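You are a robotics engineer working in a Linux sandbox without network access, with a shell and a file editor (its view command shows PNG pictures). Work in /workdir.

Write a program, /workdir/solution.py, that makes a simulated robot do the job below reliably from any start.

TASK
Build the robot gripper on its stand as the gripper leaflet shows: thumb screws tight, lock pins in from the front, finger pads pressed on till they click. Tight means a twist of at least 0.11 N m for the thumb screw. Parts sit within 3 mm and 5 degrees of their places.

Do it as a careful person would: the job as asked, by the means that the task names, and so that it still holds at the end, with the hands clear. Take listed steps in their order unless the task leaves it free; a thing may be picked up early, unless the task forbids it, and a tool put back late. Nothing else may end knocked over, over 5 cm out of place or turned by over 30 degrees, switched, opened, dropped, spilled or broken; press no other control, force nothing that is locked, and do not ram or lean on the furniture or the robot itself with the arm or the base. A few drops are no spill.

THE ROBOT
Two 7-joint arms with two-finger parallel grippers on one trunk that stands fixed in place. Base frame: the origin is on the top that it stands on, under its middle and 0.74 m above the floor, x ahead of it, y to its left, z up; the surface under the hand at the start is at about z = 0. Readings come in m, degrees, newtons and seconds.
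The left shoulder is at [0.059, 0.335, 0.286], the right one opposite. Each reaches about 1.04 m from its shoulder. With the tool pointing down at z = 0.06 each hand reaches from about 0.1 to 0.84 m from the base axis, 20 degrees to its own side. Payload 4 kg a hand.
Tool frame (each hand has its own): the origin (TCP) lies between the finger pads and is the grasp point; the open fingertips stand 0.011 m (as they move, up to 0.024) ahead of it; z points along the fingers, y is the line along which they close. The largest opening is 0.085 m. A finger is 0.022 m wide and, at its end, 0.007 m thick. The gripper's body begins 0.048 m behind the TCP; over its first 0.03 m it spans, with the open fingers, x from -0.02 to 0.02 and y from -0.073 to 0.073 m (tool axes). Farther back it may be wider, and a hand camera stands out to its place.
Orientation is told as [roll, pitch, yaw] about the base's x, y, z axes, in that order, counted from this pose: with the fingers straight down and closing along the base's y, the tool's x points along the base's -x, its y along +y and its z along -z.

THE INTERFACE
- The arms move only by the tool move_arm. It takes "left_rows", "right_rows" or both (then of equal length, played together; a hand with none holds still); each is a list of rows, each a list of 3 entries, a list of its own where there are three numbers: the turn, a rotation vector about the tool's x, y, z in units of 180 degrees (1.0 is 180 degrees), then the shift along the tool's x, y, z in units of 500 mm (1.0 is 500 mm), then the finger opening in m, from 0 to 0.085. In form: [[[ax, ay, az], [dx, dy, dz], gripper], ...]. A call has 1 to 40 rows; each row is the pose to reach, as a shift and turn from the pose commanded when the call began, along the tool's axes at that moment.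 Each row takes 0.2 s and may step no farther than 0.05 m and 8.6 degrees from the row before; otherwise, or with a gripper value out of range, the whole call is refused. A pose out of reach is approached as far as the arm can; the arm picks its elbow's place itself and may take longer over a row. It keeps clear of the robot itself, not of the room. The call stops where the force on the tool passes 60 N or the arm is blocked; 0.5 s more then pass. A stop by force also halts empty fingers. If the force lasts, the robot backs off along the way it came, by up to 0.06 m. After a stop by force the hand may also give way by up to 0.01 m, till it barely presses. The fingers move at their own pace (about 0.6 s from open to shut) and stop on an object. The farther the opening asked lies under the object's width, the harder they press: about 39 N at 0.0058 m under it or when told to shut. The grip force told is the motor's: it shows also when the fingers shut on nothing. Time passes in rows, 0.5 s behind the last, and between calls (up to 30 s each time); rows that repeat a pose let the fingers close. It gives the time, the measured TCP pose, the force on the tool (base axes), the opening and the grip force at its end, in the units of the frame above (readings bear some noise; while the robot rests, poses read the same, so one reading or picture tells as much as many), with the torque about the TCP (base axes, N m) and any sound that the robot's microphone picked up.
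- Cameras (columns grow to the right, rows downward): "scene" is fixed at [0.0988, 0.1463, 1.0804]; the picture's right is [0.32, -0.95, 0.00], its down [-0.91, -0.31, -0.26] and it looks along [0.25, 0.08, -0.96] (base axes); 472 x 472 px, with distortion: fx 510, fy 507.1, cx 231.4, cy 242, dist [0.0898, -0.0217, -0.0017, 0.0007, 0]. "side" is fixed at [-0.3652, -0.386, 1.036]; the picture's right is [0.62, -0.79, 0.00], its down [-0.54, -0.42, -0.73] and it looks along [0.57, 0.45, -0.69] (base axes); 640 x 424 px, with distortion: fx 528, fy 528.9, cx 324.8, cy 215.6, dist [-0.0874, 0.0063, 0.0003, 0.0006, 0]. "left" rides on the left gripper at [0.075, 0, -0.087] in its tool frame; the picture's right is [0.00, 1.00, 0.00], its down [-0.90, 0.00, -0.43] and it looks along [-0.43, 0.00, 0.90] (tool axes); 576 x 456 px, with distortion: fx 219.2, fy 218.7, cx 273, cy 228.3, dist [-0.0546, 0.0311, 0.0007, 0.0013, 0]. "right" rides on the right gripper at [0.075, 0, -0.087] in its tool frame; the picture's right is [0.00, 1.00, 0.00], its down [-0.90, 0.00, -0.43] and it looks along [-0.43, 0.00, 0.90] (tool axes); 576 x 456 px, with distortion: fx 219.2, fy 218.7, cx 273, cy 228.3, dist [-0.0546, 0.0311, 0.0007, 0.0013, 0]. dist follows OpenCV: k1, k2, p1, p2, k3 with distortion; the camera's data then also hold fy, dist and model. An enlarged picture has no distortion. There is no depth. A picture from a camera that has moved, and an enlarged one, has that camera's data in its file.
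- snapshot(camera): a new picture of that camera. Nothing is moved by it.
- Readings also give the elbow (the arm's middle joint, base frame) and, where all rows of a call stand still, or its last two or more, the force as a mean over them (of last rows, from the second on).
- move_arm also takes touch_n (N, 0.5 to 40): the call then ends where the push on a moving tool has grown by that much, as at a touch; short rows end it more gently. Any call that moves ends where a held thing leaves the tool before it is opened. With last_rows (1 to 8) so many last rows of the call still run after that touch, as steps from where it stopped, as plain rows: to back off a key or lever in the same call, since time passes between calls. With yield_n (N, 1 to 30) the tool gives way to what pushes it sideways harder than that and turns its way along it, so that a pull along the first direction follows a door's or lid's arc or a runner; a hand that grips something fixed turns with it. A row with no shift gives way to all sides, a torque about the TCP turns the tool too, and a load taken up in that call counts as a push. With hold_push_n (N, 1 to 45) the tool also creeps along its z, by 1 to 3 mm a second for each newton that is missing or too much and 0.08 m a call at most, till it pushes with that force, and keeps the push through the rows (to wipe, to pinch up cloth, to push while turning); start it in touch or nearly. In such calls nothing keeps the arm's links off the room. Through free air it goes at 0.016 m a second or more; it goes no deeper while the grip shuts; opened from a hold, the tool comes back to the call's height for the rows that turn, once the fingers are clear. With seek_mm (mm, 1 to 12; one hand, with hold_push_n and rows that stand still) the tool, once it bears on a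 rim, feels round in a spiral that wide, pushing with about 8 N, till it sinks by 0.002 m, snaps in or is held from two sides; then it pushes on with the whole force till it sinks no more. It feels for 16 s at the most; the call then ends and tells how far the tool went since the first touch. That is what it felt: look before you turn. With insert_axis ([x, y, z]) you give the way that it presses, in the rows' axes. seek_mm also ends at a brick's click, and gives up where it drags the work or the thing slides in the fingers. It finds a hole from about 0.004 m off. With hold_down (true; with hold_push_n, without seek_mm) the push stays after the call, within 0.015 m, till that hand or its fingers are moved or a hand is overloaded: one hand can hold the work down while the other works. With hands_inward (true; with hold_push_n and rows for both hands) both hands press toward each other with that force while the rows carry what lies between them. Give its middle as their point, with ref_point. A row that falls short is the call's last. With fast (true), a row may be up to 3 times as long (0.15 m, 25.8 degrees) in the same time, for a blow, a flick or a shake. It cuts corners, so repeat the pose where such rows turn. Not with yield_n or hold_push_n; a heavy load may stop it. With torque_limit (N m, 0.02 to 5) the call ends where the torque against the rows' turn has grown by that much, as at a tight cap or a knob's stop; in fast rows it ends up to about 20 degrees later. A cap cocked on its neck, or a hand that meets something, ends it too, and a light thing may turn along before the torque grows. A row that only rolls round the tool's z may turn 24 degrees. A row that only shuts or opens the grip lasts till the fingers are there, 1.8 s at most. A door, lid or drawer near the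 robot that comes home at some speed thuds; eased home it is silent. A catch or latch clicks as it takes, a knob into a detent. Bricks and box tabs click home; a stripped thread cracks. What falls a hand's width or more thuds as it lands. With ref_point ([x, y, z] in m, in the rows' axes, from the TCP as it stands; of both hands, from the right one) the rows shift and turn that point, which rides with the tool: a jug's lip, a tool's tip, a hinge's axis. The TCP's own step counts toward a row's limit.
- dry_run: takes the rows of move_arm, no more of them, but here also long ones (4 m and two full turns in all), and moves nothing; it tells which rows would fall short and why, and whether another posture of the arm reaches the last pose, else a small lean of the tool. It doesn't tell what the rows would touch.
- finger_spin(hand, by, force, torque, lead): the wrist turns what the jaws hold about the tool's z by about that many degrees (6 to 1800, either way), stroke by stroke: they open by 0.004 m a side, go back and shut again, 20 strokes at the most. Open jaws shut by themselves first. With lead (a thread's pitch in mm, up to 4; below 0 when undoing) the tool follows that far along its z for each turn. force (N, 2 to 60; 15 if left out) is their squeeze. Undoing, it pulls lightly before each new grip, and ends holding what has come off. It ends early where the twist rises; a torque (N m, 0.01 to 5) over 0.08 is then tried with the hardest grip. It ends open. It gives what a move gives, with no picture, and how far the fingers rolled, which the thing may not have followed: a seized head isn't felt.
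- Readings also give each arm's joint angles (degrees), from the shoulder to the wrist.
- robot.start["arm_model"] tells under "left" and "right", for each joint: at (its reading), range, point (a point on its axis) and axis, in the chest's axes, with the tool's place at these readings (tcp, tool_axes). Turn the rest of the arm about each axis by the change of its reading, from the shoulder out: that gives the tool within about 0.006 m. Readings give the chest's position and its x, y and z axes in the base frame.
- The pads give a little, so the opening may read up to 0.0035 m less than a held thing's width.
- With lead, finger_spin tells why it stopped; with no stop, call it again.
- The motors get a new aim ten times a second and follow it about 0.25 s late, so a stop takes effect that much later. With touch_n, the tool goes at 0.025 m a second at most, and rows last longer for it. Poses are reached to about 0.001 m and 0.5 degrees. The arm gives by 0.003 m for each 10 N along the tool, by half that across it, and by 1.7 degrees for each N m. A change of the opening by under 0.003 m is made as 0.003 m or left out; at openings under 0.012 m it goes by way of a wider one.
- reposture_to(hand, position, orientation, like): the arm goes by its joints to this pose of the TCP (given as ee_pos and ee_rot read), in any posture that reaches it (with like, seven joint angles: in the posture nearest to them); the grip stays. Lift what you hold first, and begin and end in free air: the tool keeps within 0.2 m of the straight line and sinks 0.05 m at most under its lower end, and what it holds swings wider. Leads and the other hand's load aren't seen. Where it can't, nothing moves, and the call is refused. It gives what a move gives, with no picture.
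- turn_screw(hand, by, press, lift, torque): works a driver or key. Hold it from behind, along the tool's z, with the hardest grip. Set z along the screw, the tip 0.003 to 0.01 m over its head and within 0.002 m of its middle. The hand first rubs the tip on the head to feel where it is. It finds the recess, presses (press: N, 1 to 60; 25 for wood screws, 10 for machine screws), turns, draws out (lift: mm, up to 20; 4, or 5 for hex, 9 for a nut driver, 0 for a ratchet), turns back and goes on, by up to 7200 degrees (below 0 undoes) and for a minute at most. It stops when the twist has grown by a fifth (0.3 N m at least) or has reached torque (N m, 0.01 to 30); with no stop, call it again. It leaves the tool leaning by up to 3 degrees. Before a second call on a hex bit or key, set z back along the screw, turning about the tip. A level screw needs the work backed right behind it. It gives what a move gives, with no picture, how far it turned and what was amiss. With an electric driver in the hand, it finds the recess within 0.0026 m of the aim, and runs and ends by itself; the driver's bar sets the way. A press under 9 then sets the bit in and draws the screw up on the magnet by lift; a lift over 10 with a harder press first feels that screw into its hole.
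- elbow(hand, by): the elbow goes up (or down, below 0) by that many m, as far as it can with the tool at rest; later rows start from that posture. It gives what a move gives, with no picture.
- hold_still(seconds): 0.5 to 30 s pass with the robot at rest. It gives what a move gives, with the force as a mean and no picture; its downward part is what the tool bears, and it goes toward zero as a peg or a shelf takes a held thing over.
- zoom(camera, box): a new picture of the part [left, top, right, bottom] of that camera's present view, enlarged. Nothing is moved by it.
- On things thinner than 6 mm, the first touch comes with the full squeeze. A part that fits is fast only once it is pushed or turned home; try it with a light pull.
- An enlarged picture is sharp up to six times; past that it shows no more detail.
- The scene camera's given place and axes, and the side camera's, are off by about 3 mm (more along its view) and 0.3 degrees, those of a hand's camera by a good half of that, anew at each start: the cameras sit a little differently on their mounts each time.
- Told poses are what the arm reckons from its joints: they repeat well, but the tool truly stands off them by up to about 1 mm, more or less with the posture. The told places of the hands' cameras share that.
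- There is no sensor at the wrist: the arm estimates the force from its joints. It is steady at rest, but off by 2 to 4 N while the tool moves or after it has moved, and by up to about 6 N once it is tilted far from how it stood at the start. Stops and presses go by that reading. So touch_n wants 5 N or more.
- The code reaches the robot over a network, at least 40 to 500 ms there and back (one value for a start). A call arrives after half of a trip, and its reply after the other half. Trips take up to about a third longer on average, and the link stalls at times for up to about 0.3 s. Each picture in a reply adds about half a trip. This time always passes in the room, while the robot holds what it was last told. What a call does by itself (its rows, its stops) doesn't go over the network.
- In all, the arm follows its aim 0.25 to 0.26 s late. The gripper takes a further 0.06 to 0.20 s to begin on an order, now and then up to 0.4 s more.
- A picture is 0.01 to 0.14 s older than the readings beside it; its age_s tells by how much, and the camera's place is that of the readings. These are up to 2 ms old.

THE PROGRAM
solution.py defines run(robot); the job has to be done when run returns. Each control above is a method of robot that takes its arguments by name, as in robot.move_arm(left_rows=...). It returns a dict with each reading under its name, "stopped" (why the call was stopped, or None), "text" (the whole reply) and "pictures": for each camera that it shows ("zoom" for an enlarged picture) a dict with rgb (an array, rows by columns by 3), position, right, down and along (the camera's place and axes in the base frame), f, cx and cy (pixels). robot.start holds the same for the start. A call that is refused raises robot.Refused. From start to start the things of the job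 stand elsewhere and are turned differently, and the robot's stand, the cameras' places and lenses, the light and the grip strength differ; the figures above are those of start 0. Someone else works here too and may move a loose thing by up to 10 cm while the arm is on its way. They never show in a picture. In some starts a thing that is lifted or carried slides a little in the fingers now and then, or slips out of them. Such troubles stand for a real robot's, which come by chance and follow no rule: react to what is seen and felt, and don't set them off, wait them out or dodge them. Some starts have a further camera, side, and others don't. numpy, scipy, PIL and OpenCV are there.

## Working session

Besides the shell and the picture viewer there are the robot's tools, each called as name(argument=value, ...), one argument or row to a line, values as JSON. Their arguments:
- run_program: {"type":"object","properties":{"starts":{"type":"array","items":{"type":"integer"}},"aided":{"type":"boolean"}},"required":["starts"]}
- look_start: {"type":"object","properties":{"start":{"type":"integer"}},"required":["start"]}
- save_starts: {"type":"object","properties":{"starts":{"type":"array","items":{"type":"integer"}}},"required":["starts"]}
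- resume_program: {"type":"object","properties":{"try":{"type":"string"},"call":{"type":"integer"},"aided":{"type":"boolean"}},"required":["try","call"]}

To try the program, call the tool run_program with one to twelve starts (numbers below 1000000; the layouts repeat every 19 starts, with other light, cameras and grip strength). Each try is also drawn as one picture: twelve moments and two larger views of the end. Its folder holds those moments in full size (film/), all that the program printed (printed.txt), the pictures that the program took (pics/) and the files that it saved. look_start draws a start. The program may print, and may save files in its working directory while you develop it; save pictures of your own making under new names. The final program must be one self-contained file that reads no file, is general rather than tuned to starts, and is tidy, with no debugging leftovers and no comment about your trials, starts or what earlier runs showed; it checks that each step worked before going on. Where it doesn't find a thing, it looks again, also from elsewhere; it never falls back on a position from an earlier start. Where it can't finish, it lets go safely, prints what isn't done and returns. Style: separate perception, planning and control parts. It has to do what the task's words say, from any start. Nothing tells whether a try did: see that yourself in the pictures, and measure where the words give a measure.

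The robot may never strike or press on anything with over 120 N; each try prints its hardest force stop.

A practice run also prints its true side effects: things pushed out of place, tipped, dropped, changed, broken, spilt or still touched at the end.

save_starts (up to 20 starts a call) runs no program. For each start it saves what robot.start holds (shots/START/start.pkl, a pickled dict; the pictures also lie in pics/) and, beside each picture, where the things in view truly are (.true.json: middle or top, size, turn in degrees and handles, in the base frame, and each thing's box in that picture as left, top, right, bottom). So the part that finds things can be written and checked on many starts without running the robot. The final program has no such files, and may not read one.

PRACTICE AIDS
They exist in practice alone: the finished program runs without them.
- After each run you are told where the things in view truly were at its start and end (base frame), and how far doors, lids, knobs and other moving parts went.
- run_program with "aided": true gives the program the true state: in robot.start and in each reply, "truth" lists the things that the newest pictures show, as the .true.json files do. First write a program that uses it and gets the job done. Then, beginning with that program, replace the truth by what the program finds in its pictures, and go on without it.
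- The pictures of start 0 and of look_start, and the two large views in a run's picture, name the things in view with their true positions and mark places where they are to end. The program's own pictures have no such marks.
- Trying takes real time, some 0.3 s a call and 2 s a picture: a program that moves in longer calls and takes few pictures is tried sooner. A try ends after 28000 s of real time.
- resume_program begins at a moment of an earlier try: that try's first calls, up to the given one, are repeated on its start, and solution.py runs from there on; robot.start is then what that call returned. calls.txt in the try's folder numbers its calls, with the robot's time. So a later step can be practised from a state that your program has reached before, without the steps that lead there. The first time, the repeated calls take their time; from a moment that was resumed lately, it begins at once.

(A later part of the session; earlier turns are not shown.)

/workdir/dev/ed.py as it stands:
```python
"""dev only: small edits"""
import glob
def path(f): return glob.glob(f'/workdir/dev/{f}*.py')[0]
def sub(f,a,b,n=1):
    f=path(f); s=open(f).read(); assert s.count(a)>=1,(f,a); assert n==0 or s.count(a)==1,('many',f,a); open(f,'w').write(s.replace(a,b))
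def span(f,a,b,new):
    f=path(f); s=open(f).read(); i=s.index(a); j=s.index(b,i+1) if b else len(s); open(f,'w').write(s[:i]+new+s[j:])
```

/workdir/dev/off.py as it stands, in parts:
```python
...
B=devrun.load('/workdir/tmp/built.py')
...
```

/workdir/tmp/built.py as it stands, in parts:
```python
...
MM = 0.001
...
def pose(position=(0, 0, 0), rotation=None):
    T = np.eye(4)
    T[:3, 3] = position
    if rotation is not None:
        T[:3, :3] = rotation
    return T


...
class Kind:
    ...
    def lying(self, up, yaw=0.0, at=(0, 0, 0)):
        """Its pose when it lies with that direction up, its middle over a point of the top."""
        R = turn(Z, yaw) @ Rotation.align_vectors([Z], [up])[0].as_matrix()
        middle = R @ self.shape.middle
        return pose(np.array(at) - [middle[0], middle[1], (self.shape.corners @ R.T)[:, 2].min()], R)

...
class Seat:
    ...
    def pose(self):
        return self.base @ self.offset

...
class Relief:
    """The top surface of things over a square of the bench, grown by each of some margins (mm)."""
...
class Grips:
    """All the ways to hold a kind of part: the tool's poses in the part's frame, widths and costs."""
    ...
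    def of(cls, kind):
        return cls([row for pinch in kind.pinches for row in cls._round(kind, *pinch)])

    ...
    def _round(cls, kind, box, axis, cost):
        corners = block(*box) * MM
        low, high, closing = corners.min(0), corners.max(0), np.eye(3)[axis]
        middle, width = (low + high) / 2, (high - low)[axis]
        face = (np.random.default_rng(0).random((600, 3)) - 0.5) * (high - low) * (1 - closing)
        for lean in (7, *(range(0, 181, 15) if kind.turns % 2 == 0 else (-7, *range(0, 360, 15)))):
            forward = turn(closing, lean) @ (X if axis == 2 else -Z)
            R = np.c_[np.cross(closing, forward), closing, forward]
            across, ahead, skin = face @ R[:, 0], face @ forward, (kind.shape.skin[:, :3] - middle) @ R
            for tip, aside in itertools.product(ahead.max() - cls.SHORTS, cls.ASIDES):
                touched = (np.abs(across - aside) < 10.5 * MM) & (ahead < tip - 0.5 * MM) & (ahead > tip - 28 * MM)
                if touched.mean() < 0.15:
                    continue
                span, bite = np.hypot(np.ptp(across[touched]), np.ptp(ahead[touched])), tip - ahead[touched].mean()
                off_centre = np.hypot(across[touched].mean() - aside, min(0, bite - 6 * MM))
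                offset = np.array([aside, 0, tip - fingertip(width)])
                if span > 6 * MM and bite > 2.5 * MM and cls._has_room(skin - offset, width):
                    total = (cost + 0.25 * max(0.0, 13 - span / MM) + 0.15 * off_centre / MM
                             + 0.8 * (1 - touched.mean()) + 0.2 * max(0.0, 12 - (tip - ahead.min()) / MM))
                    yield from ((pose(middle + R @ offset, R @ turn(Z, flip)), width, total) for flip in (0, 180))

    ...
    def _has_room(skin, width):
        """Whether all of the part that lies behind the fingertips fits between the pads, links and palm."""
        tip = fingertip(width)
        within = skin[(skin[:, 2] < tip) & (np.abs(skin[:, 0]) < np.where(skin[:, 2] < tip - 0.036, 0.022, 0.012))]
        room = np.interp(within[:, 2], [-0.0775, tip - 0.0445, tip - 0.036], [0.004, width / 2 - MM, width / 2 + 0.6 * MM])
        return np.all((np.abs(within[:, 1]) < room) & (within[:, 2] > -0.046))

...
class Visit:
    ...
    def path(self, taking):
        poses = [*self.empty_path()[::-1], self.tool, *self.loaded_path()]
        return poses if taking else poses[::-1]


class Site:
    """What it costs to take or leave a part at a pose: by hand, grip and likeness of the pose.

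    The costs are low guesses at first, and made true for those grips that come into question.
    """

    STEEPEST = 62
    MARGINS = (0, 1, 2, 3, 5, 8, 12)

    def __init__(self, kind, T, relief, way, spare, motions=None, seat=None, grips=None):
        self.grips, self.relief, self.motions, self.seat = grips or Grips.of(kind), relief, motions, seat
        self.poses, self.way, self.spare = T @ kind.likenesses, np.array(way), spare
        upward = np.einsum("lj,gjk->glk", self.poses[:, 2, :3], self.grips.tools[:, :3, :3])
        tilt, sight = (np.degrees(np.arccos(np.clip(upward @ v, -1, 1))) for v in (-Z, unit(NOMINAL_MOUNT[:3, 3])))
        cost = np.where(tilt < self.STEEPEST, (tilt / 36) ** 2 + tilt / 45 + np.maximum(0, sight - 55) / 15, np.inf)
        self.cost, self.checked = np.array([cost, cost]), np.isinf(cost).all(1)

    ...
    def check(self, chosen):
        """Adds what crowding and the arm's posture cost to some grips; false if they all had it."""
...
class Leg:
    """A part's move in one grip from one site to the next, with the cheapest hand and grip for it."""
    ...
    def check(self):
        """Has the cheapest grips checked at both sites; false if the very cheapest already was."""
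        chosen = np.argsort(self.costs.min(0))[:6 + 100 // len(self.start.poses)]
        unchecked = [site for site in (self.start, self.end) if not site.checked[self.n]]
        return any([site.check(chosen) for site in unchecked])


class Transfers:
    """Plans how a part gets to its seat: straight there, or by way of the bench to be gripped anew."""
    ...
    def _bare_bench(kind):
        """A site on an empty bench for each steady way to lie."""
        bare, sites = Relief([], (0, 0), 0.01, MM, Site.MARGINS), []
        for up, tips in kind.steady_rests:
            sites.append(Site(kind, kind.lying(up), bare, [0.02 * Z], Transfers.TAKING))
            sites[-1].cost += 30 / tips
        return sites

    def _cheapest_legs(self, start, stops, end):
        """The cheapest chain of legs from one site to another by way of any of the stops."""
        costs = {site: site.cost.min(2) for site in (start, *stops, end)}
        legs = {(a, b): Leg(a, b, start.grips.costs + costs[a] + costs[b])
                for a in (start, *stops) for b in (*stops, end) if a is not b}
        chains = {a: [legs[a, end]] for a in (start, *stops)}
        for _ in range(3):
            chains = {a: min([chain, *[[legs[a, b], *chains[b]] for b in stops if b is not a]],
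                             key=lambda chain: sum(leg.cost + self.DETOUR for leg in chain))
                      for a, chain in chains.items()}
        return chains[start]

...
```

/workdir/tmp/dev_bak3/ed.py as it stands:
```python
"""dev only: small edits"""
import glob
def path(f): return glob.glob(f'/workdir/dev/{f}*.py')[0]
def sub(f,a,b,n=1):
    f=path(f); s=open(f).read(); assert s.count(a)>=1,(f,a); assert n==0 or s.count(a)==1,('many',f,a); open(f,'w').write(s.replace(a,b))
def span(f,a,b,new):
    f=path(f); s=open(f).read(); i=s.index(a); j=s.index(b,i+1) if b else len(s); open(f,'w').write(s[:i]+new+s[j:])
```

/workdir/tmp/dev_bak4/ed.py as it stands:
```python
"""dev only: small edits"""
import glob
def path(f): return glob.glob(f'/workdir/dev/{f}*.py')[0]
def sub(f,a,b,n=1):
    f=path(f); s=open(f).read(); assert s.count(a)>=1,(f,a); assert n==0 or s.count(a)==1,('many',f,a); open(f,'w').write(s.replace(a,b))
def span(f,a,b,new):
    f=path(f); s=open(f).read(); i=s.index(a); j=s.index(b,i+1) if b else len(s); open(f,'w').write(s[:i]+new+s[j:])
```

```bash
cd /workdir; cat dev/m11_parts.py dev/m12_kinds.py dev/m31_room.py; diff -r tmp/dev_bak4 dev | head -300
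```

```text
from m10_solid import *
# ---8<---
def housing_shape():
    """The housing on its stand: origin in the middle of its top, x to the right, y to the back."""
    pieces = [Solid(block(148, 54, (-33.3, 0)), "dark", 1.4),
              Solid(block(101, 44.6, (-11.8, 0)), "hole"),
              Solid(block(100.9, 44.5, (-12.5, -11.75)), "steel"),
              Solid(lathe((5.9, -12), (5.9, -0.3), (4.3, 0.5)), "steel"),
              Solid(block(120, 90, (-70, -62.3)), "steel", 1.0),
              Solid(block(25.4, (-40.6, -27), (-28.6, -9.8)), "steel", 0.4),
              Solid(block(18.5, (-37.25, -28.65), (-26.5, -9.8)), "hole")]
    for x in (-1, 1):
        pieces += [Solid(rod(10.6, (-3, 0), (64 * x, 0)), "brass"),
                   Solid(rod(5.6, (-12, 0), (64 * x, 0)), "hole"),
                   Solid(block(19.5, (-41.45, -27), (-28.6, -9.8)) + 62 * x * X, "steel", 0.4),
                   Solid(block(12.6, (-38.2, -27.6), (-25, -9.8)) + 62 * x * X, "hole")]
    return Shape(pieces, 2.2)


def board_shape():
    """A parts board with the block for its pin and the bar for its screw and sensor."""
    return Shape([Solid(block(240, 200, (0, 8)), "white", 0.3),
                  Solid(block(21.6, 23.8, (8, 36)) + [-79, -46, 0], "white", 0.3),
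                  Solid(block(81.3, 23.8, (8, 19)) + [55, 4, 0], "white", 0.3)], 3.0)


def cradle_shape():
    """What the cover's board has besides: an empty socket and the cover's rails."""
    return Shape([Solid(block(31.8, 19.6, (8, 21.5)) - 60 * Y, "white", 0.3),
                  Solid(block(19, 9, (8, 21.5)) - 60 * Y, "hole"),
                  *[Solid(block(8, 50, (8, 16)) + [x, 68, 0], "white") for x in (-30, 90)]], 2.0)


def leaflet_shape(*profile):
    """The leaflet, or a part of it, from its side's corners: origin in the middle of its front foot."""
    return Shape([Solid([(x, y, z) for x in (-210, 210) for y, z in profile], "white")], 6.0)


def pinion_shape():
    tooth = np.array([(r, side * width / 2, z) for r, width in ((9.3, 3.0), (11.5, 3.3), (13.7, 1.1))
                      for side in (-1, 1) for z in (0, 11)])
    return Shape([Solid(rod(19.3, (0, 11)), "brass"),
                  *[Solid(tooth @ turn(Z, a).T, "brass") for a in range(0, 360, 30)],
                  Solid(lathe((14, 11), (14, 23.3), (12.6, 24)), "brass"),
                  Solid(rod(6.4, (0, 24)), "hole")])


def rack_shape():
    """A rack: origin under its post, the bar along x."""
    tooth = np.array([(side * width / 2, y, z) for width, y in ((5.2, -14.6), (1.3, -10.3))
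                      for side in (-1, 1) for z in (0, 11.5)])
    return Shape([Solid(block((-8.9, 62.9), (-21.7, -14.6), (0, 11.5)), "steel", 0.3),
                  Solid(block((-8.9, 8.9), (-14.6, 7.9), (0, 11.5)), "steel", 0.3),
                  *[Solid(tooth + (13 + 2 * np.pi * n) * X, "steel") for n in range(8)],
                  Solid(block(11.9, 15.9, (11.5, 35.8)), "steel", 0.8),
                  Solid(cross_rod(5.4, (-7.95, 7.95), (0, 26.7)), "hole")])


def cover_shape():
    pieces = [Solid(block(148, 54, (0, 4.8)), "green", 1.0), Solid(rod(14.35, (0, 4.8)), "hole")]
    for x in (-1, 1):
        pieces += [Solid(rod(6.4, (0, 4.8), (64 * x, 0)), "hole"),
                   Solid(block((22.65 * x, 47.3 * x), 16.6, (0, 4.8)), "hole")]
    return Shape(pieces, 2.0)


def screw_shape():
    return Shape([Solid(rod(5.8, (0, 11)), "steel"), Solid(rod(11, (11, 22.3)), "steel"),
                  Solid(lathe((18, 22.3), (19.9, 23.3), (19.9, 34), (18, 35)), "dark")], 1.0)


def finger_shape():
    """A finger: origin under its socket, cranked toward x."""
    shank = np.vstack([block(19.6, 18.8, (24.3, 24.4)), block((8.4, 21.5), 18.8, (45, 50.2))])
    return Shape([Solid(block(22, 25.8, (0, 24.4)), "steel", 1.8), Solid(shank, "steel", 0.5),
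                  Solid(block((11, 18.9), 13.9, (50.2, 68.3)), "steel", 1.4),
                  Solid(block(12.5, 16.5, (0, 19)), "hole"),
                  Solid(cross_rod(5.4, (-12.9, 12.9), (0, 9.5)), "hole")])


def pin_shape():
    """A lock pin: origin under its head, which is up."""
    return Shape([Solid(lathe((2.9, -27), (5, -24.5), (5, 0)), "steel"),
                  Solid(lathe((10.8, 0), (12.8, 1), (12.8, 14.6), (11.9, 15.65), (9.8, 16.1)), "red")], 1.0)


def pad_shape():
    return Shape([Solid(block(14.7, 20.9, (0, 22)), "orange", 1.8), Solid(block(8, 14, (0, 18)), "hole")], 1.0, True)


def sensor_shape():
    return Shape([Solid(block(12, 10, (0, 40)), "yellow", 1.2), Solid(rod(7.5, (40, 49)), "steel")], 1.0)


def camera_shape():
    """The wrist camera: origin under its body, the plug toward y."""
    return Shape([Solid(block(43.7, 19.9, (0, 21.8)), "dark", 1.8),
                  Solid(block(17.9, (1, 9), (-16, 0)), "steel", 0.5),
                  *[Solid(rod(12, (21.8, 22.6), (x, -0.2)), "steel") for x in (-12, 12)]])


def fingertip(opening):
    """How far the fingertips stand ahead of the TCP."""
    return np.sqrt(0.0575 ** 2 - (opening / 2 - 0.0057) ** 2) - 0.033


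def pad_solids(opening, rounding=5):
    """The hand's two pads, in the tool's frame, their corners rounded by some mm."""
    half, tip, a = opening / 2 / MM, fingertip(opening) / MM, np.radians(np.arange(0, 91, 15))
    rim = [(x * (11 + rounding * (np.cos(t) - 1)), tip + rounding * (np.sin(t) - 1)) for x in (-1, 1) for t in a]
    rim += [(-11, tip - 37.4), (11, tip - 37.4)]
    return [Solid([(x, side * (half + y), z) for x, z in rim for y in (0, 6.65)], "dark") for side in (-1, 1)]


def linkage_solids(opening):
    """The backs of the pads and the links that carry them."""
    half, tip = opening / 2 / MM, fingertip(opening) / MM
    joint, pivot = np.array([half + 7.5, tip - 44.5]), np.array([13.2, -77.5])
    swing = np.arctan2(*(joint - pivot)) - np.arctan2(37, 44)
    crank = np.array([30.6, -83.5]) + 31.7 * np.array([np.cos(swing + 0.12), -np.sin(swing + 0.12)])
    knuckle = joint + [18, -6.5]
    a = np.radians(np.arange(0, 360, 45))

    def link(*ends):
        return np.array([(x, y + 6.3 * np.cos(t), z + 6.3 * np.sin(t))
                         for (y, z), wide in ends for x in (-wide, wide) for t in a])

    bodies = [block(14.5, (half + 6.65, half + 13.4), (tip - 45, tip - 6.3)), link((joint, 14.5), (pivot, 19.5)),
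              link((joint, 8), (knuckle, 8)), link((knuckle, 14.5), (crank, 14.5))]
    return [Solid(body * [1, side, 1], "dark") for body in bodies for side in (-1, 1)]


def palm_solids():
    """The rigid parts of the hand: palm, body, a box, the camera and its pod."""
    return [Solid(np.vstack([block(34, 40, (-50, -49)), block(36, 84, (-92, -82))]), "dark"),
            Solid(lathe((76, -92), (80, -150), (86, -200), sides=12), "dark"),
            Solid(block((-62, -35), 36, (-113, -72)), "dark"),
            Solid(block((35, 95), 28, (-120, -88)), "dark"),
            Solid(block((35, 86), 92, (-172, -132)), "steel")]


@functools.lru_cache(maxsize=64)
def _hand_shape(tenths):
    opening = tenths * MM / 10
    return Shape(pad_solids(opening) + linkage_solids(opening) + palm_solids()[:2])


def hand_shape(opening):
    """What a hand's camera sees of that hand."""
    return _hand_shape(round(opening / MM * 10))
from m11_parts import *
# ---8<---
class Kind:
    """A kind of part: its shape, where it may be gripped and where it belongs.

    Every part goes in along its own -z. turns: how many times it matches itself round z.
    pinches: (box in mm, closing axis, cost). seats: its places, seen from the housing.
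    host: the kind that receives it. travel: how far it goes in (mm). push: the force for that.
    falls: the last bit of that way (mm), which it may go by its weight; snaps: the bit that takes the force.
    """

    def __init__(self, name, shape, turns, pinches, seats, host, travel, push, falls=0, snaps=0):
        self.name, self.shape, self.turns, self.pinches, self.seats = name, shape, turns, pinches, seats
        self.host, self.travel, self.push, self.falls, self.snaps = host, travel * MM, push, falls * MM, snaps * MM
        self.likenesses = np.array([pose(rotation=turn(Z, 360 * n / turns)) for n in range(turns)])

    def rests(self):
        """The ways it can lie on a flat top: (its up direction, the angle at which it tips), upright first."""
        low, high = self.shape.corners.min(0), self.shape.corners.max(0)
        cloud = low + (high - low) * np.random.default_rng(0).random((20000, 3))
        weight = cloud[self.shape.filled(cloud)].mean(0) * ([0, 0, 1] if self.turns > 1 else 1)
        planes, found = Solid(self.shape.corners / MM, "steel").planes, []
        heights = -(planes[:, :3] @ weight + planes[:, 3])
        for normal, height in zip(planes[:, :3], heights):
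            lean = planes[:, :3] @ normal
            room = (heights - height * lean) / np.sqrt(np.maximum(1 - lean ** 2, 1e-12))
            tips = np.degrees(np.arctan2(room[lean < 0.9999].min(), height))
            if tips > 2 and all(angle(S[:3, :3] @ -normal, up) > 12 for S in self.likenesses for up, _ in found):
                found.append((-normal, tips))
        return sorted(found, key=lambda rest: (rest[0][2] < 0.99, -rest[1]))

    @property
    def steady_rests(self):
        """The rests in which it can be left, the most upright first."""
        return sorted((rest for rest in self.rests if rest[1] > 6), key=lambda rest: -round(rest[0][2], 1))

    def ways_to_lie(self):
        """Up directions in three groups: the usual ones, the other steady ones, and all the rest."""
        usual = [up for up, tips in self.rests
                 if self.turns > 2 or tips > 0.9 * max(t for _, t in self.rests) or (up[2] > 0.99 and tips > 10)]
        ups = [*usual, *[up for up, _ in self.rests if all(up is not other for other in usual)]]
        for up in directions(70):
            if all(angle(S[:3, :3] @ up, other) > 14 for S in self.likenesses for other in ups):
                ups.append(up)
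        return usual, ups[len(usual):len(self.rests)], ups[len(self.rests):]

    def levelled(self, T, within=4):
        """The pose turned to lie exactly in one of the steady ways, if it nearly does."""
        ups = [T[:3, :3] @ S[:3, :3] @ up for up, _ in self.rests for S in self.likenesses]
        up, middle = max(ups, key=lambda v: v[2]), place(T, self.shape.middle)
        spin = Rotation.align_vectors([Z], [up])[0].as_matrix()
        return pose(middle + spin @ (T[:3, 3] - middle), spin @ T[:3, :3]) if angle(up, Z) < within else None

    def lying(self, up, yaw=0.0, at=(0, 0, 0)):
        """Its pose when it lies with that direction up, its middle over a point of the top."""
        R = turn(Z, yaw) @ Rotation.align_vectors([Z], [up])[0].as_matrix()
        middle = R @ self.shape.middle
        return pose(np.array(at) - [middle[0], middle[1], (self.shape.corners @ R.T)[:, 2].min()], R)

    def most_like(self, T, other):
        """The one of a pose's likenesses that is turned least from another pose."""
        if self.turns >= 24:
            x = T[:3, :3].T @ other[:3, 0]
            return T @ pose(rotation=turn(Z, heading(x)))
        return min(T @ self.likenesses, key=lambda S: apart(S, other)[1])


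def seat(x, y, z, yaw=0):
    return pose(np.array([x, y, z]) * MM, turn(Z, yaw))


def seat_pair(x, y, z):
    """A seat on the left and its mirror image, turned by half a turn."""
    return [seat(-x, y, z), seat(x, y, z, 180)]


HOUSING, BOARD, CRADLE = housing_shape(), board_shape(), cradle_shape()
HOLDERS = Shape(BOARD.pieces[1:])
LEAFLET = leaflet_shape((0, 0), (134, 265), (193, 0))
LOWEST_PANELS = leaflet_shape((0, 0), (45.5, 90), (46.5, 90), (1, 0))
HOUSING_TOP, BOARD_TOP = 0.07, 0.008

PINION = Kind("pinion", pinion_shape(), 12,
              [((14, 3, (11, 23.3)), 0, 0), ((27, 3, (0, 11)), 0, 2)],
              [seat(0, 0, -11.8)], None, 12.5, 8)
RACK = Kind("rack", rack_shape(), 1,
            [((11.9, 15, (11.5, 35)), 0, 0), ((11, 15.9, (11.5, 35)), 1, 0.5)],
            seat_pair(35, 0, -11.8), None, 12, 8)
COVER = Kind("cover", cover_shape(), 2,
             [(((x - 11, x + 11), 54, (0, 4.8)), 1, abs(x) / 40) for x in (0, -30, 30)],
             [seat(0, 0, 0)], None, 24, 8, 6)
SCREW = Kind("thumb screw", screw_shape(), 24,
             [((19.9, 3, (23, 34.5)), 0, 0), ((11, 3, (11.5, 21.5)), 0, 1.5)],
             seat_pair(64, 0, -6.2), COVER, 11, 5, 5)
FINGER = Kind("finger", finger_shape(), 1,
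              [(((2, 21), 18.8, (36, 50)), 1, 0), (((11, 18.9), 13, (50.2, 67.5)), 0, 0.5),
               ((20, 25.8, (2, 23)), 1, 1)],
              seat_pair(35, 0, 6), RACK, 19, 10)
PIN = Kind("lock pin", pin_shape(), 24,
           [((12.8, 3, (1, 15)), 0, 0)],
           [seat(x, -12.4, 14.85) @ pose(rotation=turn(X, 90)) for x in (-35, 35)], FINGER, 27, 9, snaps=3)
PAD = Kind("finger pad", pad_shape(), 2,
           [((14.7, 18, (2, 20.5)), 0, 0), ((12, 20.9, (2, 20.5)), 1, 0.2)],
           seat_pair(20.05, 0, 55.8), FINGER, 18, 32, snaps=3)
SENSOR = Kind("sensor", sensor_shape(), 2,
              [((12, 8, (20, 39)), 0, 0), ((10, 10, (20, 39)), 1, 0.3)],
              seat_pair(62, -32.9, -24), None, 15, 8)
CAMERA = Kind("wrist camera", camera_shape(), 1,
              [((43.7, 17, (2, 20)), 0, 0), ((40, 19.9, (2, 20)), 1, 0.5),
               ((17.9, (1.5, 8.5), (-15, -1)), 0, 1.5), *[((x, 17, (0, 22.2)), 2, 2) for x in ((-21, -10), (10, 21))]],
              [seat(0, -37.9, -9.8)], None, 16, 8)
STEPS = (PINION, RACK, COVER, SCREW, FINGER, PIN, PAD, SENSOR, CAMERA)
JAW_PARTS, PITCH_RADIUS, BACKLASH = (RACK, FINGER, PIN, PAD), 0.012, 0.001
HOLDER_SEATS = {PIN: seat(-79, -58, 25.8) @ pose(rotation=turn(X, 90.9)), SCREW: seat(30, 4, 9.5),
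                SENSOR: seat(82, 4, 8), COVER: seat(30, 68, 16)}
CRADLE_SEATS = [seat(0, -65, 24), seat(0, -55, 24, 180)]
from m22_scene import *
from m30_kin import *
# ---8<---
class Trouble(Exception):
    """A step didn't work out; the job looks again and tries anew."""


class Lost(Trouble):
    """A part isn't where it was thought to be."""

    def __init__(self, part, how):
        super().__init__(f"the {part.kind.name} {how}")
        self.part = part


class Unfinished(Exception):
    """The job can't be finished."""


class Relief:
    """The top surface of things over a square of the bench, grown by each of some margins (mm)."""

    def __init__(self, things, middle, half, cell, margins):
        self.low, self.cell, self.size = np.asarray(middle[:2]) - half, cell, int(2 * half / cell) + 1
        self.margins = np.r_[-1, margins] * MM
        top = np.zeros((self.size, self.size), np.float32)
        for shape, T in things:
            for solid in shape.solids:
                self._draw(top, solid, T)
        reaches = np.round(self.margins[1:] / cell).astype(int)
        self.layers = np.stack([cv2.dilate(top, cv2.getStructuringElement(cv2.MORPH_ELLIPSE, (2 * n + 1,) * 2))
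                                + np.float32(margin) for n, margin in zip(reaches, self.margins[1:])], -1)

    def _draw(self, top, solid, T):
        corners = (place(T, solid.corners)[:, :2] - self.low) / self.cell
        first, last = np.clip([corners.min(0), corners.max(0) + 2], 0, self.size).astype(int)
        if (last > first).all():
            normals = solid.planes[:, :3] @ T[:3, :3].T
            offsets = solid.planes[:, 3] - normals @ T[:3, 3] - 0.4 * self.cell * np.hypot(*normals.T[:2])
            spots = np.moveaxis(np.mgrid[first[0]:last[0], first[1]:last[1]], 0, -1) * self.cell + self.low
            slopes = np.where(np.abs(normals[:, 2]) < 1e-6, 1e-6, normals[:, 2])
            heights = -(spots @ normals[:, :2].T + offsets) / slopes
            upper, lower = heights[..., slopes > 0].min(-1), heights[..., slopes < 0].max(-1)
            part = top[first[0]:last[0], first[1]:last[1]]
            part[:] = np.maximum(part, np.where(upper > lower, upper, 0))

    def gap(self, points):
        """The widest margin that each point keeps (below zero: it is inside a thing)."""
        cells = np.clip((points[..., :2] - self.low) / self.cell + 0.5, 0, self.size - 1).astype(int)
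        return self.margins[(points[..., 2:] > self.layers[cells[..., 0], cells[..., 1]]).sum(-1)]


def surface_points(solids, spacing):
    """Points on the edges and faces of solids, about a spacing (mm) apart."""
    points = np.vstack([np.vstack([s.ridges(spacing * MM)[:, :3], s.skin(spacing * MM)[0]]) for s in solids])
    return points[np.unique(np.round(points / (spacing * MM)), axis=0, return_index=True)[1]]


@functools.lru_cache(maxsize=64)
def hand_points(millimetres, coarse=False):
    """Points on a hand with that opening, and the margin that each has to keep."""
    opening = millimetres * MM
    links = linkage_solids(opening)
    groups = [(pad_solids(opening, 0) + links[:2], 3, 0), (links[2:], 7, 2), (palm_solids(), 16, 7)]
    clouds = [surface_points(solids, 25 if coarse else spacing) for solids, spacing, _ in groups]
    return np.vstack(clouds), np.repeat([margin * MM for *_, margin in groups], [len(c) for c in clouds])


def carried(poses, points):
    """The points as each of many poses places them."""
    return points @ poses[:, :3, :3].swapaxes(1, 2) + poses[:, None, :3, 3]


def robot_stand(shoulders):
    """The robot's own fixed parts: the columns under the shoulders and the camera mast between them."""
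    pole = np.vstack([lathe((50, 100), sides=8), lathe((50, 650), at=(-170, 0), sides=8)])
    return Shape([Solid(rod(130, (0, z + 45), (x, y)), "white") for x, y, z in np.array(shoulders) / MM]
                 + [Solid(rod(100, (0, 30)), "dark"), Solid(block((-110, 72), 62, (0, 117)), "dark"),
                    Solid(pole, "dark")])


def surroundings():
    """The bounds of the workplace about the stand: walls behind and to the left, other work to the right."""
    return Shape([Solid(block((400, 1500), 3000, (0, 2000)), "white"),
                  Solid(block(3000, (600, 1500), (0, 2000)), "white"),
                  Solid(block(3000, (-1500, -560), (0, 200)), "white")])


SURROUNDINGS = surroundings()
LEAFLET_ZONE = Shape([Solid(block((130, 400), 760, (0, 270)), "white")])
diff -r tmp/dev_bak4/m11_parts.py dev/m11_parts.py
107,108c107,108
< def pad_solids(opening):
<     """The hand's two pads, in the tool's frame."""
---
> def pad_solids(opening, rounding=5):
>     """The hand's two pads, in the tool's frame, their corners rounded by some mm."""
110c110
<     rim = [(x * (6 + 5 * np.cos(t)), tip - 5 + 5 * np.sin(t)) for x in (-1, 1) for t in a]
---
>     rim = [(x * (11 + rounding * (np.cos(t) - 1)), tip + rounding * (np.sin(t) - 1)) for x in (-1, 1) for t in a]
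diff -r tmp/dev_bak4/m12_kinds.py dev/m12_kinds.py
32a33,37
>     @property
>     def steady_rests(self):
>         """The rests in which it can be left, the most upright first."""
>         return sorted((rest for rest in self.rests if rest[1] > 6), key=lambda rest: -round(rest[0][2], 1))
> 
78c83
< HOUSING_TOP = 0.07
---
> HOUSING_TOP, BOARD_TOP = 0.07, 0.008
90c95
<              [((19.9, 3, (23, 34.5)), 0, 0)],
---
>              [((19.9, 3, (23, 34.5)), 0, 0), ((11, 3, (11.5, 21.5)), 0, 1.5)],
95c100
<               seat_pair(35, 0, 5.6), RACK, 19, 10)
---
>               seat_pair(35, 0, 6), RACK, 19, 10)
diff -r tmp/dev_bak4/m21_search.py dev/m21_search.py
154c154,155
<     spread = np.diag(np.r_[cell, cell, 2 * cell, np.radians([tilt, tilt]), 1.5 * cell / shape.radius] ** 2)
---
>     height = 2 * cell * (len(changes) > 1)
>     spread = np.diag(np.r_[cell, cell, height, np.radians([tilt, tilt]), 1.5 * cell / shape.radius] ** 2)
177c178
< def search(shape, stances, overheads, area, count, others=(), rise=(0, 1), tilt=0.01, good=0.5):
---
> def search(shape, stances, overheads, area, count, others=(), rise=(0, 0.1), tilt=0.01, good=0.5):
180c181
<     rise (mm) and tilt (degrees) tell how much higher and how much more tilted they may be.
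---
>     rise (mm, from and to) and tilt (degrees) tell how much higher and how much more tilted they may be.
diff -r tmp/dev_bak4/m22_scene.py dev/m22_scene.py
16,21d15
<     def settle(self):
<         """Keeps a measured pose out of the bench, and the cover, whose faces are alike, face up."""
<         if self.kind is COVER and self.pose[2, 2] < 0:
<             self.pose = self.pose @ pose(2 * COVER.shape.middle, turn(X, 180))
<         self.pose = shifted(self.pose, Z * max(0.0, -place(self.pose, self.kind.shape.corners)[:, 2].min()))
< 
114c108
<                            (2, 2, 0.2, 0.02, 0.02, 1)).pose
---
>                            (2, 2, 0.02, 0.02, 0.02, 1)).pose
132a127,137
>     def settled(self, kind, T):
>         """A measured pose raised out of the bench or board (None: it is too deep to be true).
> 
>         The cover, whose faces are alike, counts as lying face up.
>         """
>         if kind is COVER and T[2, 2] < 0:
>             T = T @ pose(2 * COVER.shape.middle, turn(X, 180))
>         lowest = min(place(T, kind.shape.corners), key=lambda corner: corner[2])
>         floor = BOARD_TOP * (self.board_under(lowest) is not None and lowest[2] > BOARD_TOP / 2)
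>         return shifted(T, Z * max(0.0, floor - lowest[2])) if lowest[2] > -0.008 else None
> 
141,144c146,149
<             if merit(s) > least and self.missing(kind) and self.unclaimed(kind, s.pose):
<                 self.parts.append(Part(kind, s.pose))
<                 self.parts[-1].settle()
<                 note("found", kind.name, s.score, s.pose)
---
>             T = self.settled(kind, s.pose)
>             if merit(s) > least and self.missing(kind) and T is not None and self.unclaimed(kind, T):
>                 self.parts.append(Part(kind, T))
>                 note("found", kind.name, s.score, T)
diff -r tmp/dev_bak4/m31_room.py dev/m31_room.py
64c64
<     groups = [(pad_solids(opening) + links[:2], 3, 0), (links[2:], 7, 2), (palm_solids(), 16, 7)]
---
>     groups = [(pad_solids(opening, 0) + links[:2], 3, 0), (links[2:], 7, 2), (palm_solids(), 16, 7)]
diff -r tmp/dev_bak4/m33_grasp.py dev/m33_grasp.py
216,219c216,218
<         for up, tips in kind.rests:
<             if tips > (6 if kind.turns > 12 else 10):
<                 sites.append(Site(kind, kind.lying(up), bare, [0.02 * Z], Transfers.TAKING))
<                 sites[-1].cost += 30 / tips
---
>         for up, tips in kind.steady_rests:
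>             sites.append(Site(kind, kind.lying(up), bare, [0.02 * Z], Transfers.TAKING))
>             sites[-1].cost += 30 / tips
257,258c256,257
<     def set_aside(self, part, hand, grip):
<         """A visit that leaves a part on the bench in the grip that it is in, lying steadily if it can."""
---
>     def set_aside(self, part, hand, grip, planned=None):
>         """A visit that leaves a part on the bench in the grip that it is in: as planned, or else as best it can."""
260,266c259,266
<         upright = np.linalg.solve(grip.tools[0, :3, :3].T, -Z)
<         stances = [(up, 0) for up, _ in kind.rests] + [(upright, height) for height in (0, 0.005, 0.012)]
<         for (up, height), spot in itertools.product(stances, self.free_spots(3, hand)):
<             relief = self._relief(spot, part)
<             for yaw in (0, 180, 90, -90):
<                 visit = Site(kind, kind.lying(up, yaw, spot + height * Z), relief, [0.02 * Z], self.TAKING,
<                              self.motions, grips=grip).best_visit([hand], False)
---
>         hanging = np.linalg.solve(grip.tools[0, :3, :3].T, -Z)
>         stances = [(up, 0) for up, _ in kind.steady_rests] + [(hanging, height) for height in (0, 0.005, 0.012)]
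>         choices = [[kind.lying(up, yaw, spot + height * Z) for yaw in (0, 180, 90, -90)]
>                    for (up, height), spot in itertools.product(stances, self.free_spots(3, hand))]
>         for poses in ([[planned.part_pose]] if planned else []) + choices:
>             relief = self._relief(poses[0][:3, 3], part)
>             for T in poses:
>                 visit = Site(kind, T, relief, [0.02 * Z], self.TAKING, self.motions, grips=grip).best_visit([hand], False)
diff -r tmp/dev_bak4/m42_handle.py dev/m42_handle.py
111c111
<         if self.arm.width < min(self.width - 0.004, 0.004):
---
>         if self.arm.width < min(self.width - 0.004, 0.004) or "left the tool" in str(self.arm.reading["stopped"]):
175,178c175,179
<     def _offer(self, goal):
<         """Moves the lined-up part in till it meets a light force."""
<         self.arm.move(self.tool_for(goal, self.kind.travel + 0.002))
<         self.arm.try_move(self.tool_for(goal, -0.001), step=0.0015, touch_n=6)
---
>     def _offer(self, goal, *heights):
>         """Moves the lined-up part from one height over a pose to the next, till it meets a light force."""
>         if len(heights) > 1:
>             self.arm.try_move(self.tool_for(goal, heights[0]))
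>         self.arm.try_move(self.tool_for(goal, heights[-1]), step=0.0015, touch_n=6)
181,187c182,192
<     def _probe(self, goal, across):
<         """Finds the mouth of a seat by straight touches side by side, which don't twist the part in the fingers."""
<         for aside in (0, -1.4, 1.4, -2.8, 2.8):
<             self._offer(shifted(goal, aside * MM * across))
<             if self._short_of(goal) < self.kind.travel - 0.003:
<                 return True
<             self._back_out(goal, self.kind.travel + 0.002)
---
>     def _probe(self, goal, offsets):
>         """Finds the mouth of a seat by straight touches side by side, and takes the part on in.
> 
>         A look tells a part that has gone in from one that has given way in the fingers.
>         """
>         mouth = self.kind.travel
>         for aside in (shifted(goal, offset) for offset in offsets):
>             self._offer(aside, mouth + 0.002, mouth - 0.0065)
>             entered = self._short_of(goal) < mouth - 0.0035
>             if not entered:
>                 self._back_out(goal, mouth + 0.002)
190a196,198
>             if entered:
>                 self._offer(aside, -0.001)
>                 return True
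204,205c212,216
<         if kind in (PIN, COVER):
<             entered = self._probe(goal, Z if kind is PIN else goal[:3, 1])
---
>         if kind is PIN:
>             ring = [turn(goal[:3, 2], degrees) @ Z * 1.7 * MM for degrees in (180, 60, 300, 0, 120, 240)]
>             entered = self._probe(goal, [0 * Z, *ring])
>         elif kind is COVER:
>             entered = self._probe(goal, np.outer([0, -1.4, 1.4, -2.8, 2.8], goal[:3, 1] * MM))
207c218
<             self._offer(goal)
---
>             self._offer(goal, kind.travel + 0.002, -0.001)
222c233
<         return self.part.clicked or self._short_of(goal) < kind.falls + 0.003
---
>         return self.part.clicked or (entered and self._short_of(goal) < kind.falls + 0.003)
diff -r tmp/dev_bak4/m50_job.py dev/m50_job.py
50,52c50,55
<         handling.carry(visit if visit and handling.suits(visit) else self.transfers.set_aside(part, hand, handling.grip))
<         if handling.seen and not handling.suits(handling.visit):
<             handling.carry(self.transfers.set_aside(part, hand, handling.grip))
---
>         for _ in range(2):
>             if not (visit and handling.suits(visit)):
>                 visit = self.transfers.set_aside(part, hand, handling.grip, visit)
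>             handling.carry(visit)
>             if handling.suits(visit) or not handling.seen:
>                 break
```

```bash
cd /workdir; cat > tmp/s2.py <<'E'
import sys; sys.path.insert(0,'/workdir/dev')
from off import *
bare=B.Relief([], (0, 0), 0.01, B.MM, B.Site.MARGINS)
K=B.SCREW
g=B.Grips.of(K); al=np.arange(len(g.costs))
sites=[]
for up,tips in K.rests:
    s=B.Site(K,K.lying(up),bare,[0.02*B.Z],0.011); s.check(al); sites.append(s.cost.min((0,2)))
lean=np.degrees(np.arccos(-g.tools[:,2,2]))
for w in np.unique(g.widths):
  for l in np.unique(lean.round()):
    m=(lean.round()==l)&(g.widths==w)
    print(w,l,m.sum(),[int(np.isfinite(c[m]).sum()) for c in sites], [round(float((g.costs+sites[1]+c)[m].min()),1) if m.any() else None for c in sites[2:]])
E
python tmp/s2.py; grep -n "screw" runs/034_start65/log.txt | head -40
```

```text
0.011 0.0 0 [0, 0, 0, 0] [None, None]
0.011 7.0 0 [0, 0, 0, 0] [None, None]
0.011 15.0 0 [0, 0, 0, 0] [None, None]
0.011 30.0 0 [0, 0, 0, 0] [None, None]
0.011 45.0 0 [0, 0, 0, 0] [None, None]
0.011 60.0 0 [0, 0, 0, 0] [None, None]
0.011 75.0 6 [0, 0, 6, 2] [inf, inf]
0.011 90.0 6 [0, 0, 6, 0] [inf, inf]
0.011 105.0 6 [0, 0, 0, 0] [inf, inf]
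0.011 120.0 8 [0, 4, 0, 0] [inf, inf]
0.011 135.0 6 [0, 6, 0, 0] [inf, inf]
0.011 150.0 14 [0, 14, 0, 0] [inf, inf]
0.011 165.0 18 [0, 18, 0, 0] [inf, inf]
0.011 180.0 28 [0, 28, 0, 0] [inf, inf]
0.019899999999999998 0.0 70 [70, 0, 0, 0] [inf, inf]
0.019899999999999998 7.0 80 [80, 0, 0, 0] [inf, inf]
0.019899999999999998 15.0 82 [82, 0, 0, 11] [inf, inf]
0.019899999999999998 30.0 80 [80, 0, 3, 24] [inf, inf]
0.019899999999999998 45.0 68 [68, 0, 12, 22] [inf, inf]
0.019899999999999998 60.0 54 [29, 0, 10, 30] [inf, inf]
0.019899999999999998 75.0 42 [0, 0, 18, 42] [inf, inf]
0.019899999999999998 90.0 42 [0, 0, 42, 30] [inf, inf]
0.019899999999999998 105.0 42 [0, 0, 18, 12] [inf, inf]
0.019899999999999998 120.0 54 [0, 0, 10, 14] [inf, inf]
0.019899999999999998 135.0 66 [0, 12, 12, 0] [inf, inf]
0.019899999999999998 150.0 68 [0, 8, 2, 0] [inf, inf]
0.019899999999999998 165.0 80 [0, 24, 0, 0] [inf, inf]
0.019899999999999998 180.0 70 [0, 28, 0, 0] [inf, inf]
59:  * found thumb screw 0.8197 <360.00 -226.13 8.73 | 0.3 -0.4 -99.3>
71:  * found thumb screw 0.8638 <294.42 255.64 42.00 | -0.2 179.4 1.4>
419:==== thumb screw 0 (state_270) cpu 114
420:!! Looking again: the thumb screw can't be gripped as it seems to lie.
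438:  * found thumb screw 0.8458 <293.09 257.44 -15.63 | 1.5 1.0 -9.7>
439:== plan thumb screw left w=19.9 tilt 7>7 to=seat grip <0.00 -2.07 45.62 | -123.7 -123.7 -7.6> 1.1s
443:  . screw n=1 e=0.56 p=0.96 s=1.00 by <-0.20 -1.15 -0.39 | 2.9 -1.7 -0.4>
444:  . screw n=1 e=0.61 p=0.79 s=1.00 by <-0.42 -1.05 -0.19 | 0.0 -0.0 0.1>
445:  . screw n=1 e=0.61 p=0.79 s=1.00 by <0.03 0.10 -0.06 | 0.3 -0.0 0.0>
448:  . screw n=2 e=0.62 p=0.83 s=1.00 by <-0.07 0.24 -0.94 | 1.4 -0.4 0.2>
449:  . screw n=2 e=0.59 p=0.83 s=1.00 by <-0.05 -0.09 -0.88 | 0.0 -0.0 0.5>
450:  . screw n=1 e=0.58 p=0.79 s=1.00 by <-0.07 0.07 -0.33 | 0.3 -0.2 -0.0>
454:  . screw n=3 e=0.51 p=0.79 s=1.00 by <0.36 0.59 -2.64 | 1.8 -0.9 0.2>
455:  . screw n=3 e=0.54 p=0.83 s=1.00 by <0.31 0.47 -2.67 | 0.0 -0.0 -0.1>
456:  . screw n=1 e=0.56 p=0.83 s=0.92 by <-0.30 -0.46 -0.65 | 0.5 -0.3 0.0>
493:  * seated thumb screw 0.3269 0.5465 0.8517
495:!! Looking again: the thumb screw isn't seen in its seat.
504:  * seated thumb screw 0.3264 0.5919 0.851
505:  * seated thumb screw 0.2208 0.3343 1
512:  * found thumb screw 0.8484 <358.05 127.27 109.74 | -7.6 179.5 0.8>
513:== plan thumb screw left w=19.9 tilt 44>45 to=bench grip <0.00 -16.34 12.41 | -35.2 -35.2 -84.9> 1.2s
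517:  . screw n=1 e=0.91 p=1.00 s=1.00 by <0.64 -0.64 -0.33 | 0.5 0.3 -0.1>
518:  . screw n=1 e=0.92 p=1.00 s=1.00 by <0.01 -0.01 0.00 | 0.0 -0.0 -0.2>
519:  . screw n=1 e=0.92 p=1.00 s=1.00 by <-0.01 0.03 -0.00 | 0.1 0.0 -0.0>
522:  . screw n=2 e=0.89 p=0.96 s=1.00 by <-0.01 -0.10 0.21 | 0.2 0.0 -0.3>
523:  . screw n=2 e=0.89 p=0.96 s=1.00 by <0.04 -0.07 0.04 | 0.0 -0.0 -0.3>
524:  . screw n=1 e=0.87 p=1.00 s=1.00 by <-0.04 0.07 0.01 | 0.1 -0.0 -0.0>
528:  . screw n=3 e=0.87 p=0.96 s=1.00 by <-0.06 0.04 -0.00 | 0.1 -0.0 -0.4>
529:  . screw n=3 e=0.88 p=0.96 s=1.00 by <0.01 0.01 -0.00 | 0.0 -0.0 -0.4>
530:  . screw n=1 e=0.84 p=0.96 s=1.00 by <-0.06 0.05 -0.01 | -0.1 -0.1 -0.0>
553:  . screw n=2 e=0.85 p=1.00 s=1.00 by <0.17 -0.43 0.03 | 0.4 -0.1 0.0>
554:  . screw n=2 e=0.86 p=1.00 s=1.00 by <-0.01 -0.12 -0.05 | 0.0 0.0 -0.2>
555:  . screw n=1 e=0.86 p=0.96 s=1.00 by <0.07 -0.12 -0.15 | 0.2 0.0 -0.0>
556:!! Looking again: the thumb screw can't be gripped as it seems to lie.
566:  * found thumb screw 0.8632 <223.03 4.52 36.56 | -10.6 179.3 -0.2>
567:== plan thumb screw right w=19.9 tilt 45>45 to=bench grip <0.00 -16.34 12.41 | -35.2 -35.2 -84.9> 0.9s
571:  . screw n=1 e=0.82 p=1.00 s=1.00 by <0.69 -1.34 0.64 | 0.0 0.4 0.0>
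572:  . screw n=1 e=0.83 p=1.00 s=1.00 by <0.05 0.17 0.24 | 0.0 0.0 0.0>
573:  . screw n=1 e=0.83 p=1.00 s=1.00 by <0.02 0.12 0.09 | 0.2 0.0 0.0>
576:  . screw n=2 e=0.84 p=1.00 s=1.00 by <0.17 0.58 0.77 | 0.5 -0.1 0.1>
```

```bash
cd /workdir; cat > tmp/e4.py <<'E'
import sys; sys.path.insert(0,'/workdir/dev')
from ed import *
sub('m33','''if span > 6 * MM and bite > 2.5 * MM and cls._has_room(skin - offset, width):''',
'''if span > 6 * MM and bite > min(2.5 * MM, 0.3 * np.ptp(ahead)) and cls._has_room(skin - offset, width):''')
sub('m33','''for lean in (7, *(range(0, 181, 15)''','''for lean in (7, *(range(0, 181, 15)''')
sub('m33','''        self.poses, self.way, self.spare = T @ kind.likenesses, np.array(way), spare
''','''        self.poses, self.way, self.spare, self.rest = T @ kind.likenesses, np.array(way), spare, self
''')
sub('m33','''    The costs are low guesses at first, and made true for those grips that come into question.
''','''    The costs are low guesses at first, and made true for those grips that come into question.
    rest is the site at which a part that is left here comes to lie.
''')
sub('m33','''        """A site on an empty bench for each steady way to lie."""
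        bare, sites = Relief([], (0, 0), 0.01, MM, Site.MARGINS), []
        for up, tips in kind.steady_rests:
            sites.append(Site(kind, kind.lying(up), bare, [0.02 * Z], Transfers.TAKING))
            sites[-1].cost += 30 / tips
        return sites
''','''        """A site on an empty bench for each steady way to lie, and as a last resort one just over it."""
        bare, sites = Relief([], (0, 0), 0.01, MM, Site.MARGINS), []
        for up, tips in kind.steady_rests:
            on, over = (Site(kind, kind.lying(up, at=height * Z), bare, [0.02 * Z], Transfers.TAKING)
                        for height in (0, 0.006))
            on.cost += 30 / tips
            over.cost += 30 / tips + 10
            over.rest = on
            sites += [on, over]
        return sites
''')
sub('m33','''        legs = {(a, b): Leg(a, b, start.grips.costs + costs[a] + costs[b])
                for a in (start, *stops) for b in (*stops, end) if a is not b}
        chains = {a: [legs[a, end]] for a in (start, *stops)}
        for _ in range(3):
            chains = {a: min([chain, *[[legs[a, b], *chains[b]] for b in stops if b is not a]],
''','''        origins = [site for site in (start, *stops) if site.rest is site]
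        legs = {(a, b): Leg(a, b, start.grips.costs + costs[a] + costs[b])
                for a in origins for b in (*stops, end) if a is not b.rest}
        chains = {a: [legs[a, end]] for a in origins}
        for _ in range(3):
            chains = {a: min([chain, *[[legs[a, b], *chains[b.rest]] for b in stops if b.rest is not a]],
''')
sub('m12','''[((11.9, 15, (11.5, 35)), 0, 0), ((11, 15.9, (11.5, 35)), 1, 0.5)],''',
 '''[((11.9, 15, (11.5, 35)), 0, 0), ((11, 15.9, (11.5, 35)), 1, 0.5), ((17, (-21.7, 7.9), (0, 11.5)), 1, 3)],''')
E
python tmp/e4.py; cat > tmp/s.py <<'E'
import sys; sys.path.insert(0,'/workdir/dev')
from off import *
import time
bare=B.Relief([], (0, 0), 0.01, B.MM, B.Site.MARGINS)
names=sys.argv[1:]
T=B.Transfers(None,None)
for K in B.STEPS:
    if names and K.name.split()[-1] not in names: continue
    g=B.Grips.of(K); al=np.arange(len(g.costs)); stops=B.Transfers._bare_bench(K)
    seatpose=B.pose((0,0,0.1))@B.pose(rotation=K.seats[0][:3,:3])
    end=B.Site(K,seatpose,bare,[0.02*B.Z],0.005)
    print(K.name,len(al),'grips')
    for up,tips in K.rests:
        t=time.time()
        s=B.Site(K,K.lying(up),bare,[0.02*B.Z],0.011)
        for it in range(2000):
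            legs=T._cheapest_legs(s,stops,end)
            if any(np.isinf(l.cost) for l in legs) or not any([l.check() for l in legs]): break
        print('   up',up.round(2),f'tips {tips:4.1f} it {it} {time.time()-t:.1f}s',*[f"| {l.cost:.1f} w{g.widths[l.n]*1e3:.0f} g{g.costs[l.n]:.1f} {'drop' if l.end.rest is not l.end else ''} {l.end.poses[0][2,:3].round(1)}" for l in legs])
E
time python tmp/s.py screw rack cover pinion
```

```text
pinion 1078 grips
   up [-0. -0.  1.] tips 56.9 it 1 0.4s | 0.7 w14 g0.7  [0. 0. 1.]
   up [-0. -0. -1.] tips 22.2 it 13 3.2s | 10.5 w27 g3.3  [ 0.9  0.2 -0.5] | 18.8 w27 g3.6  [0. 0. 1.]
   up [ 0.97  0.26 -0.  ] tips  9.7 it 10 0.1s | 11.6 w27 g4.5  [0. 0. 1.]
   up [ 0.86  0.23 -0.46] tips  9.1 it 4 0.0s | 15.5 w27 g3.6  [0. 0. 1.]
   up [ 1. -0.  0.] tips  2.3 it 3 0.0s | 9.4 w27 g2.6  [0. 0. 1.]
rack 4118 grips
   up [0. 0. 1.] tips 52.4 it 1 0.2s | 0.1 w12 g0.1  [0. 0. 1.]
   up [-0.    0.87 -0.49] tips 23.3 it 1 0.1s | 12.9 w12 g1.7  [0. 0. 1.]
   up [-0.39 -0.   -0.92] tips  7.9 it 10 0.4s | inf w12 g1.4  [0. 0. 1.]
   up [-0.  1. -0.] tips  6.2 it 1 0.0s | 6.8 w12 g0.3  [0. 0. 1.]
   up [-0.35 -0.94  0.  ] tips  5.8 it 1 0.1s | 9.3 w12 g1.5  [0. 0. 1.]
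   up [1. 0. 0.] tips  3.7 it 1 0.1s | 8.8 w16 g1.5  [0. 0. 1.]
cover 2598 grips
   up [0. 0. 1.] tips 85.0 it 12 1.1s | 4.3 w54 g2.5  [0. 0. 1.]
   up [ 0.  0. -1.] tips 84.9 it 0 0.0s | inf w54 g0.1  [0. 0. 1.]
   up [-0.  1. -0.] tips  5.0 it 0 0.0s | inf w54 g0.1  [0. 0. 1.]
thumb screw 1030 grips
   up [ 0. -0.  1.] tips  6.6 it 1 0.3s | 0.3 w20 g0.3  [0. 0. 1.]
   up [-0.  0. -1.] tips 40.9 it 32 4.4s | 26.0 w11 g5.4 drop [1.  0.1 0. ] | 13.8 w20 g2.4  [0. 0. 1.]
   up [0.99 0.13 0.  ] tips  7.5 it 14 0.1s | 9.8 w20 g2.4  [0. 0. 1.]
   up [0.95 0.13 0.29] tips  7.2 it 11 0.1s | 6.5 w20 g1.5  [0. 0. 1.]
real	0m12.184s
user	0m12.065s
sys	0m0.092s
```

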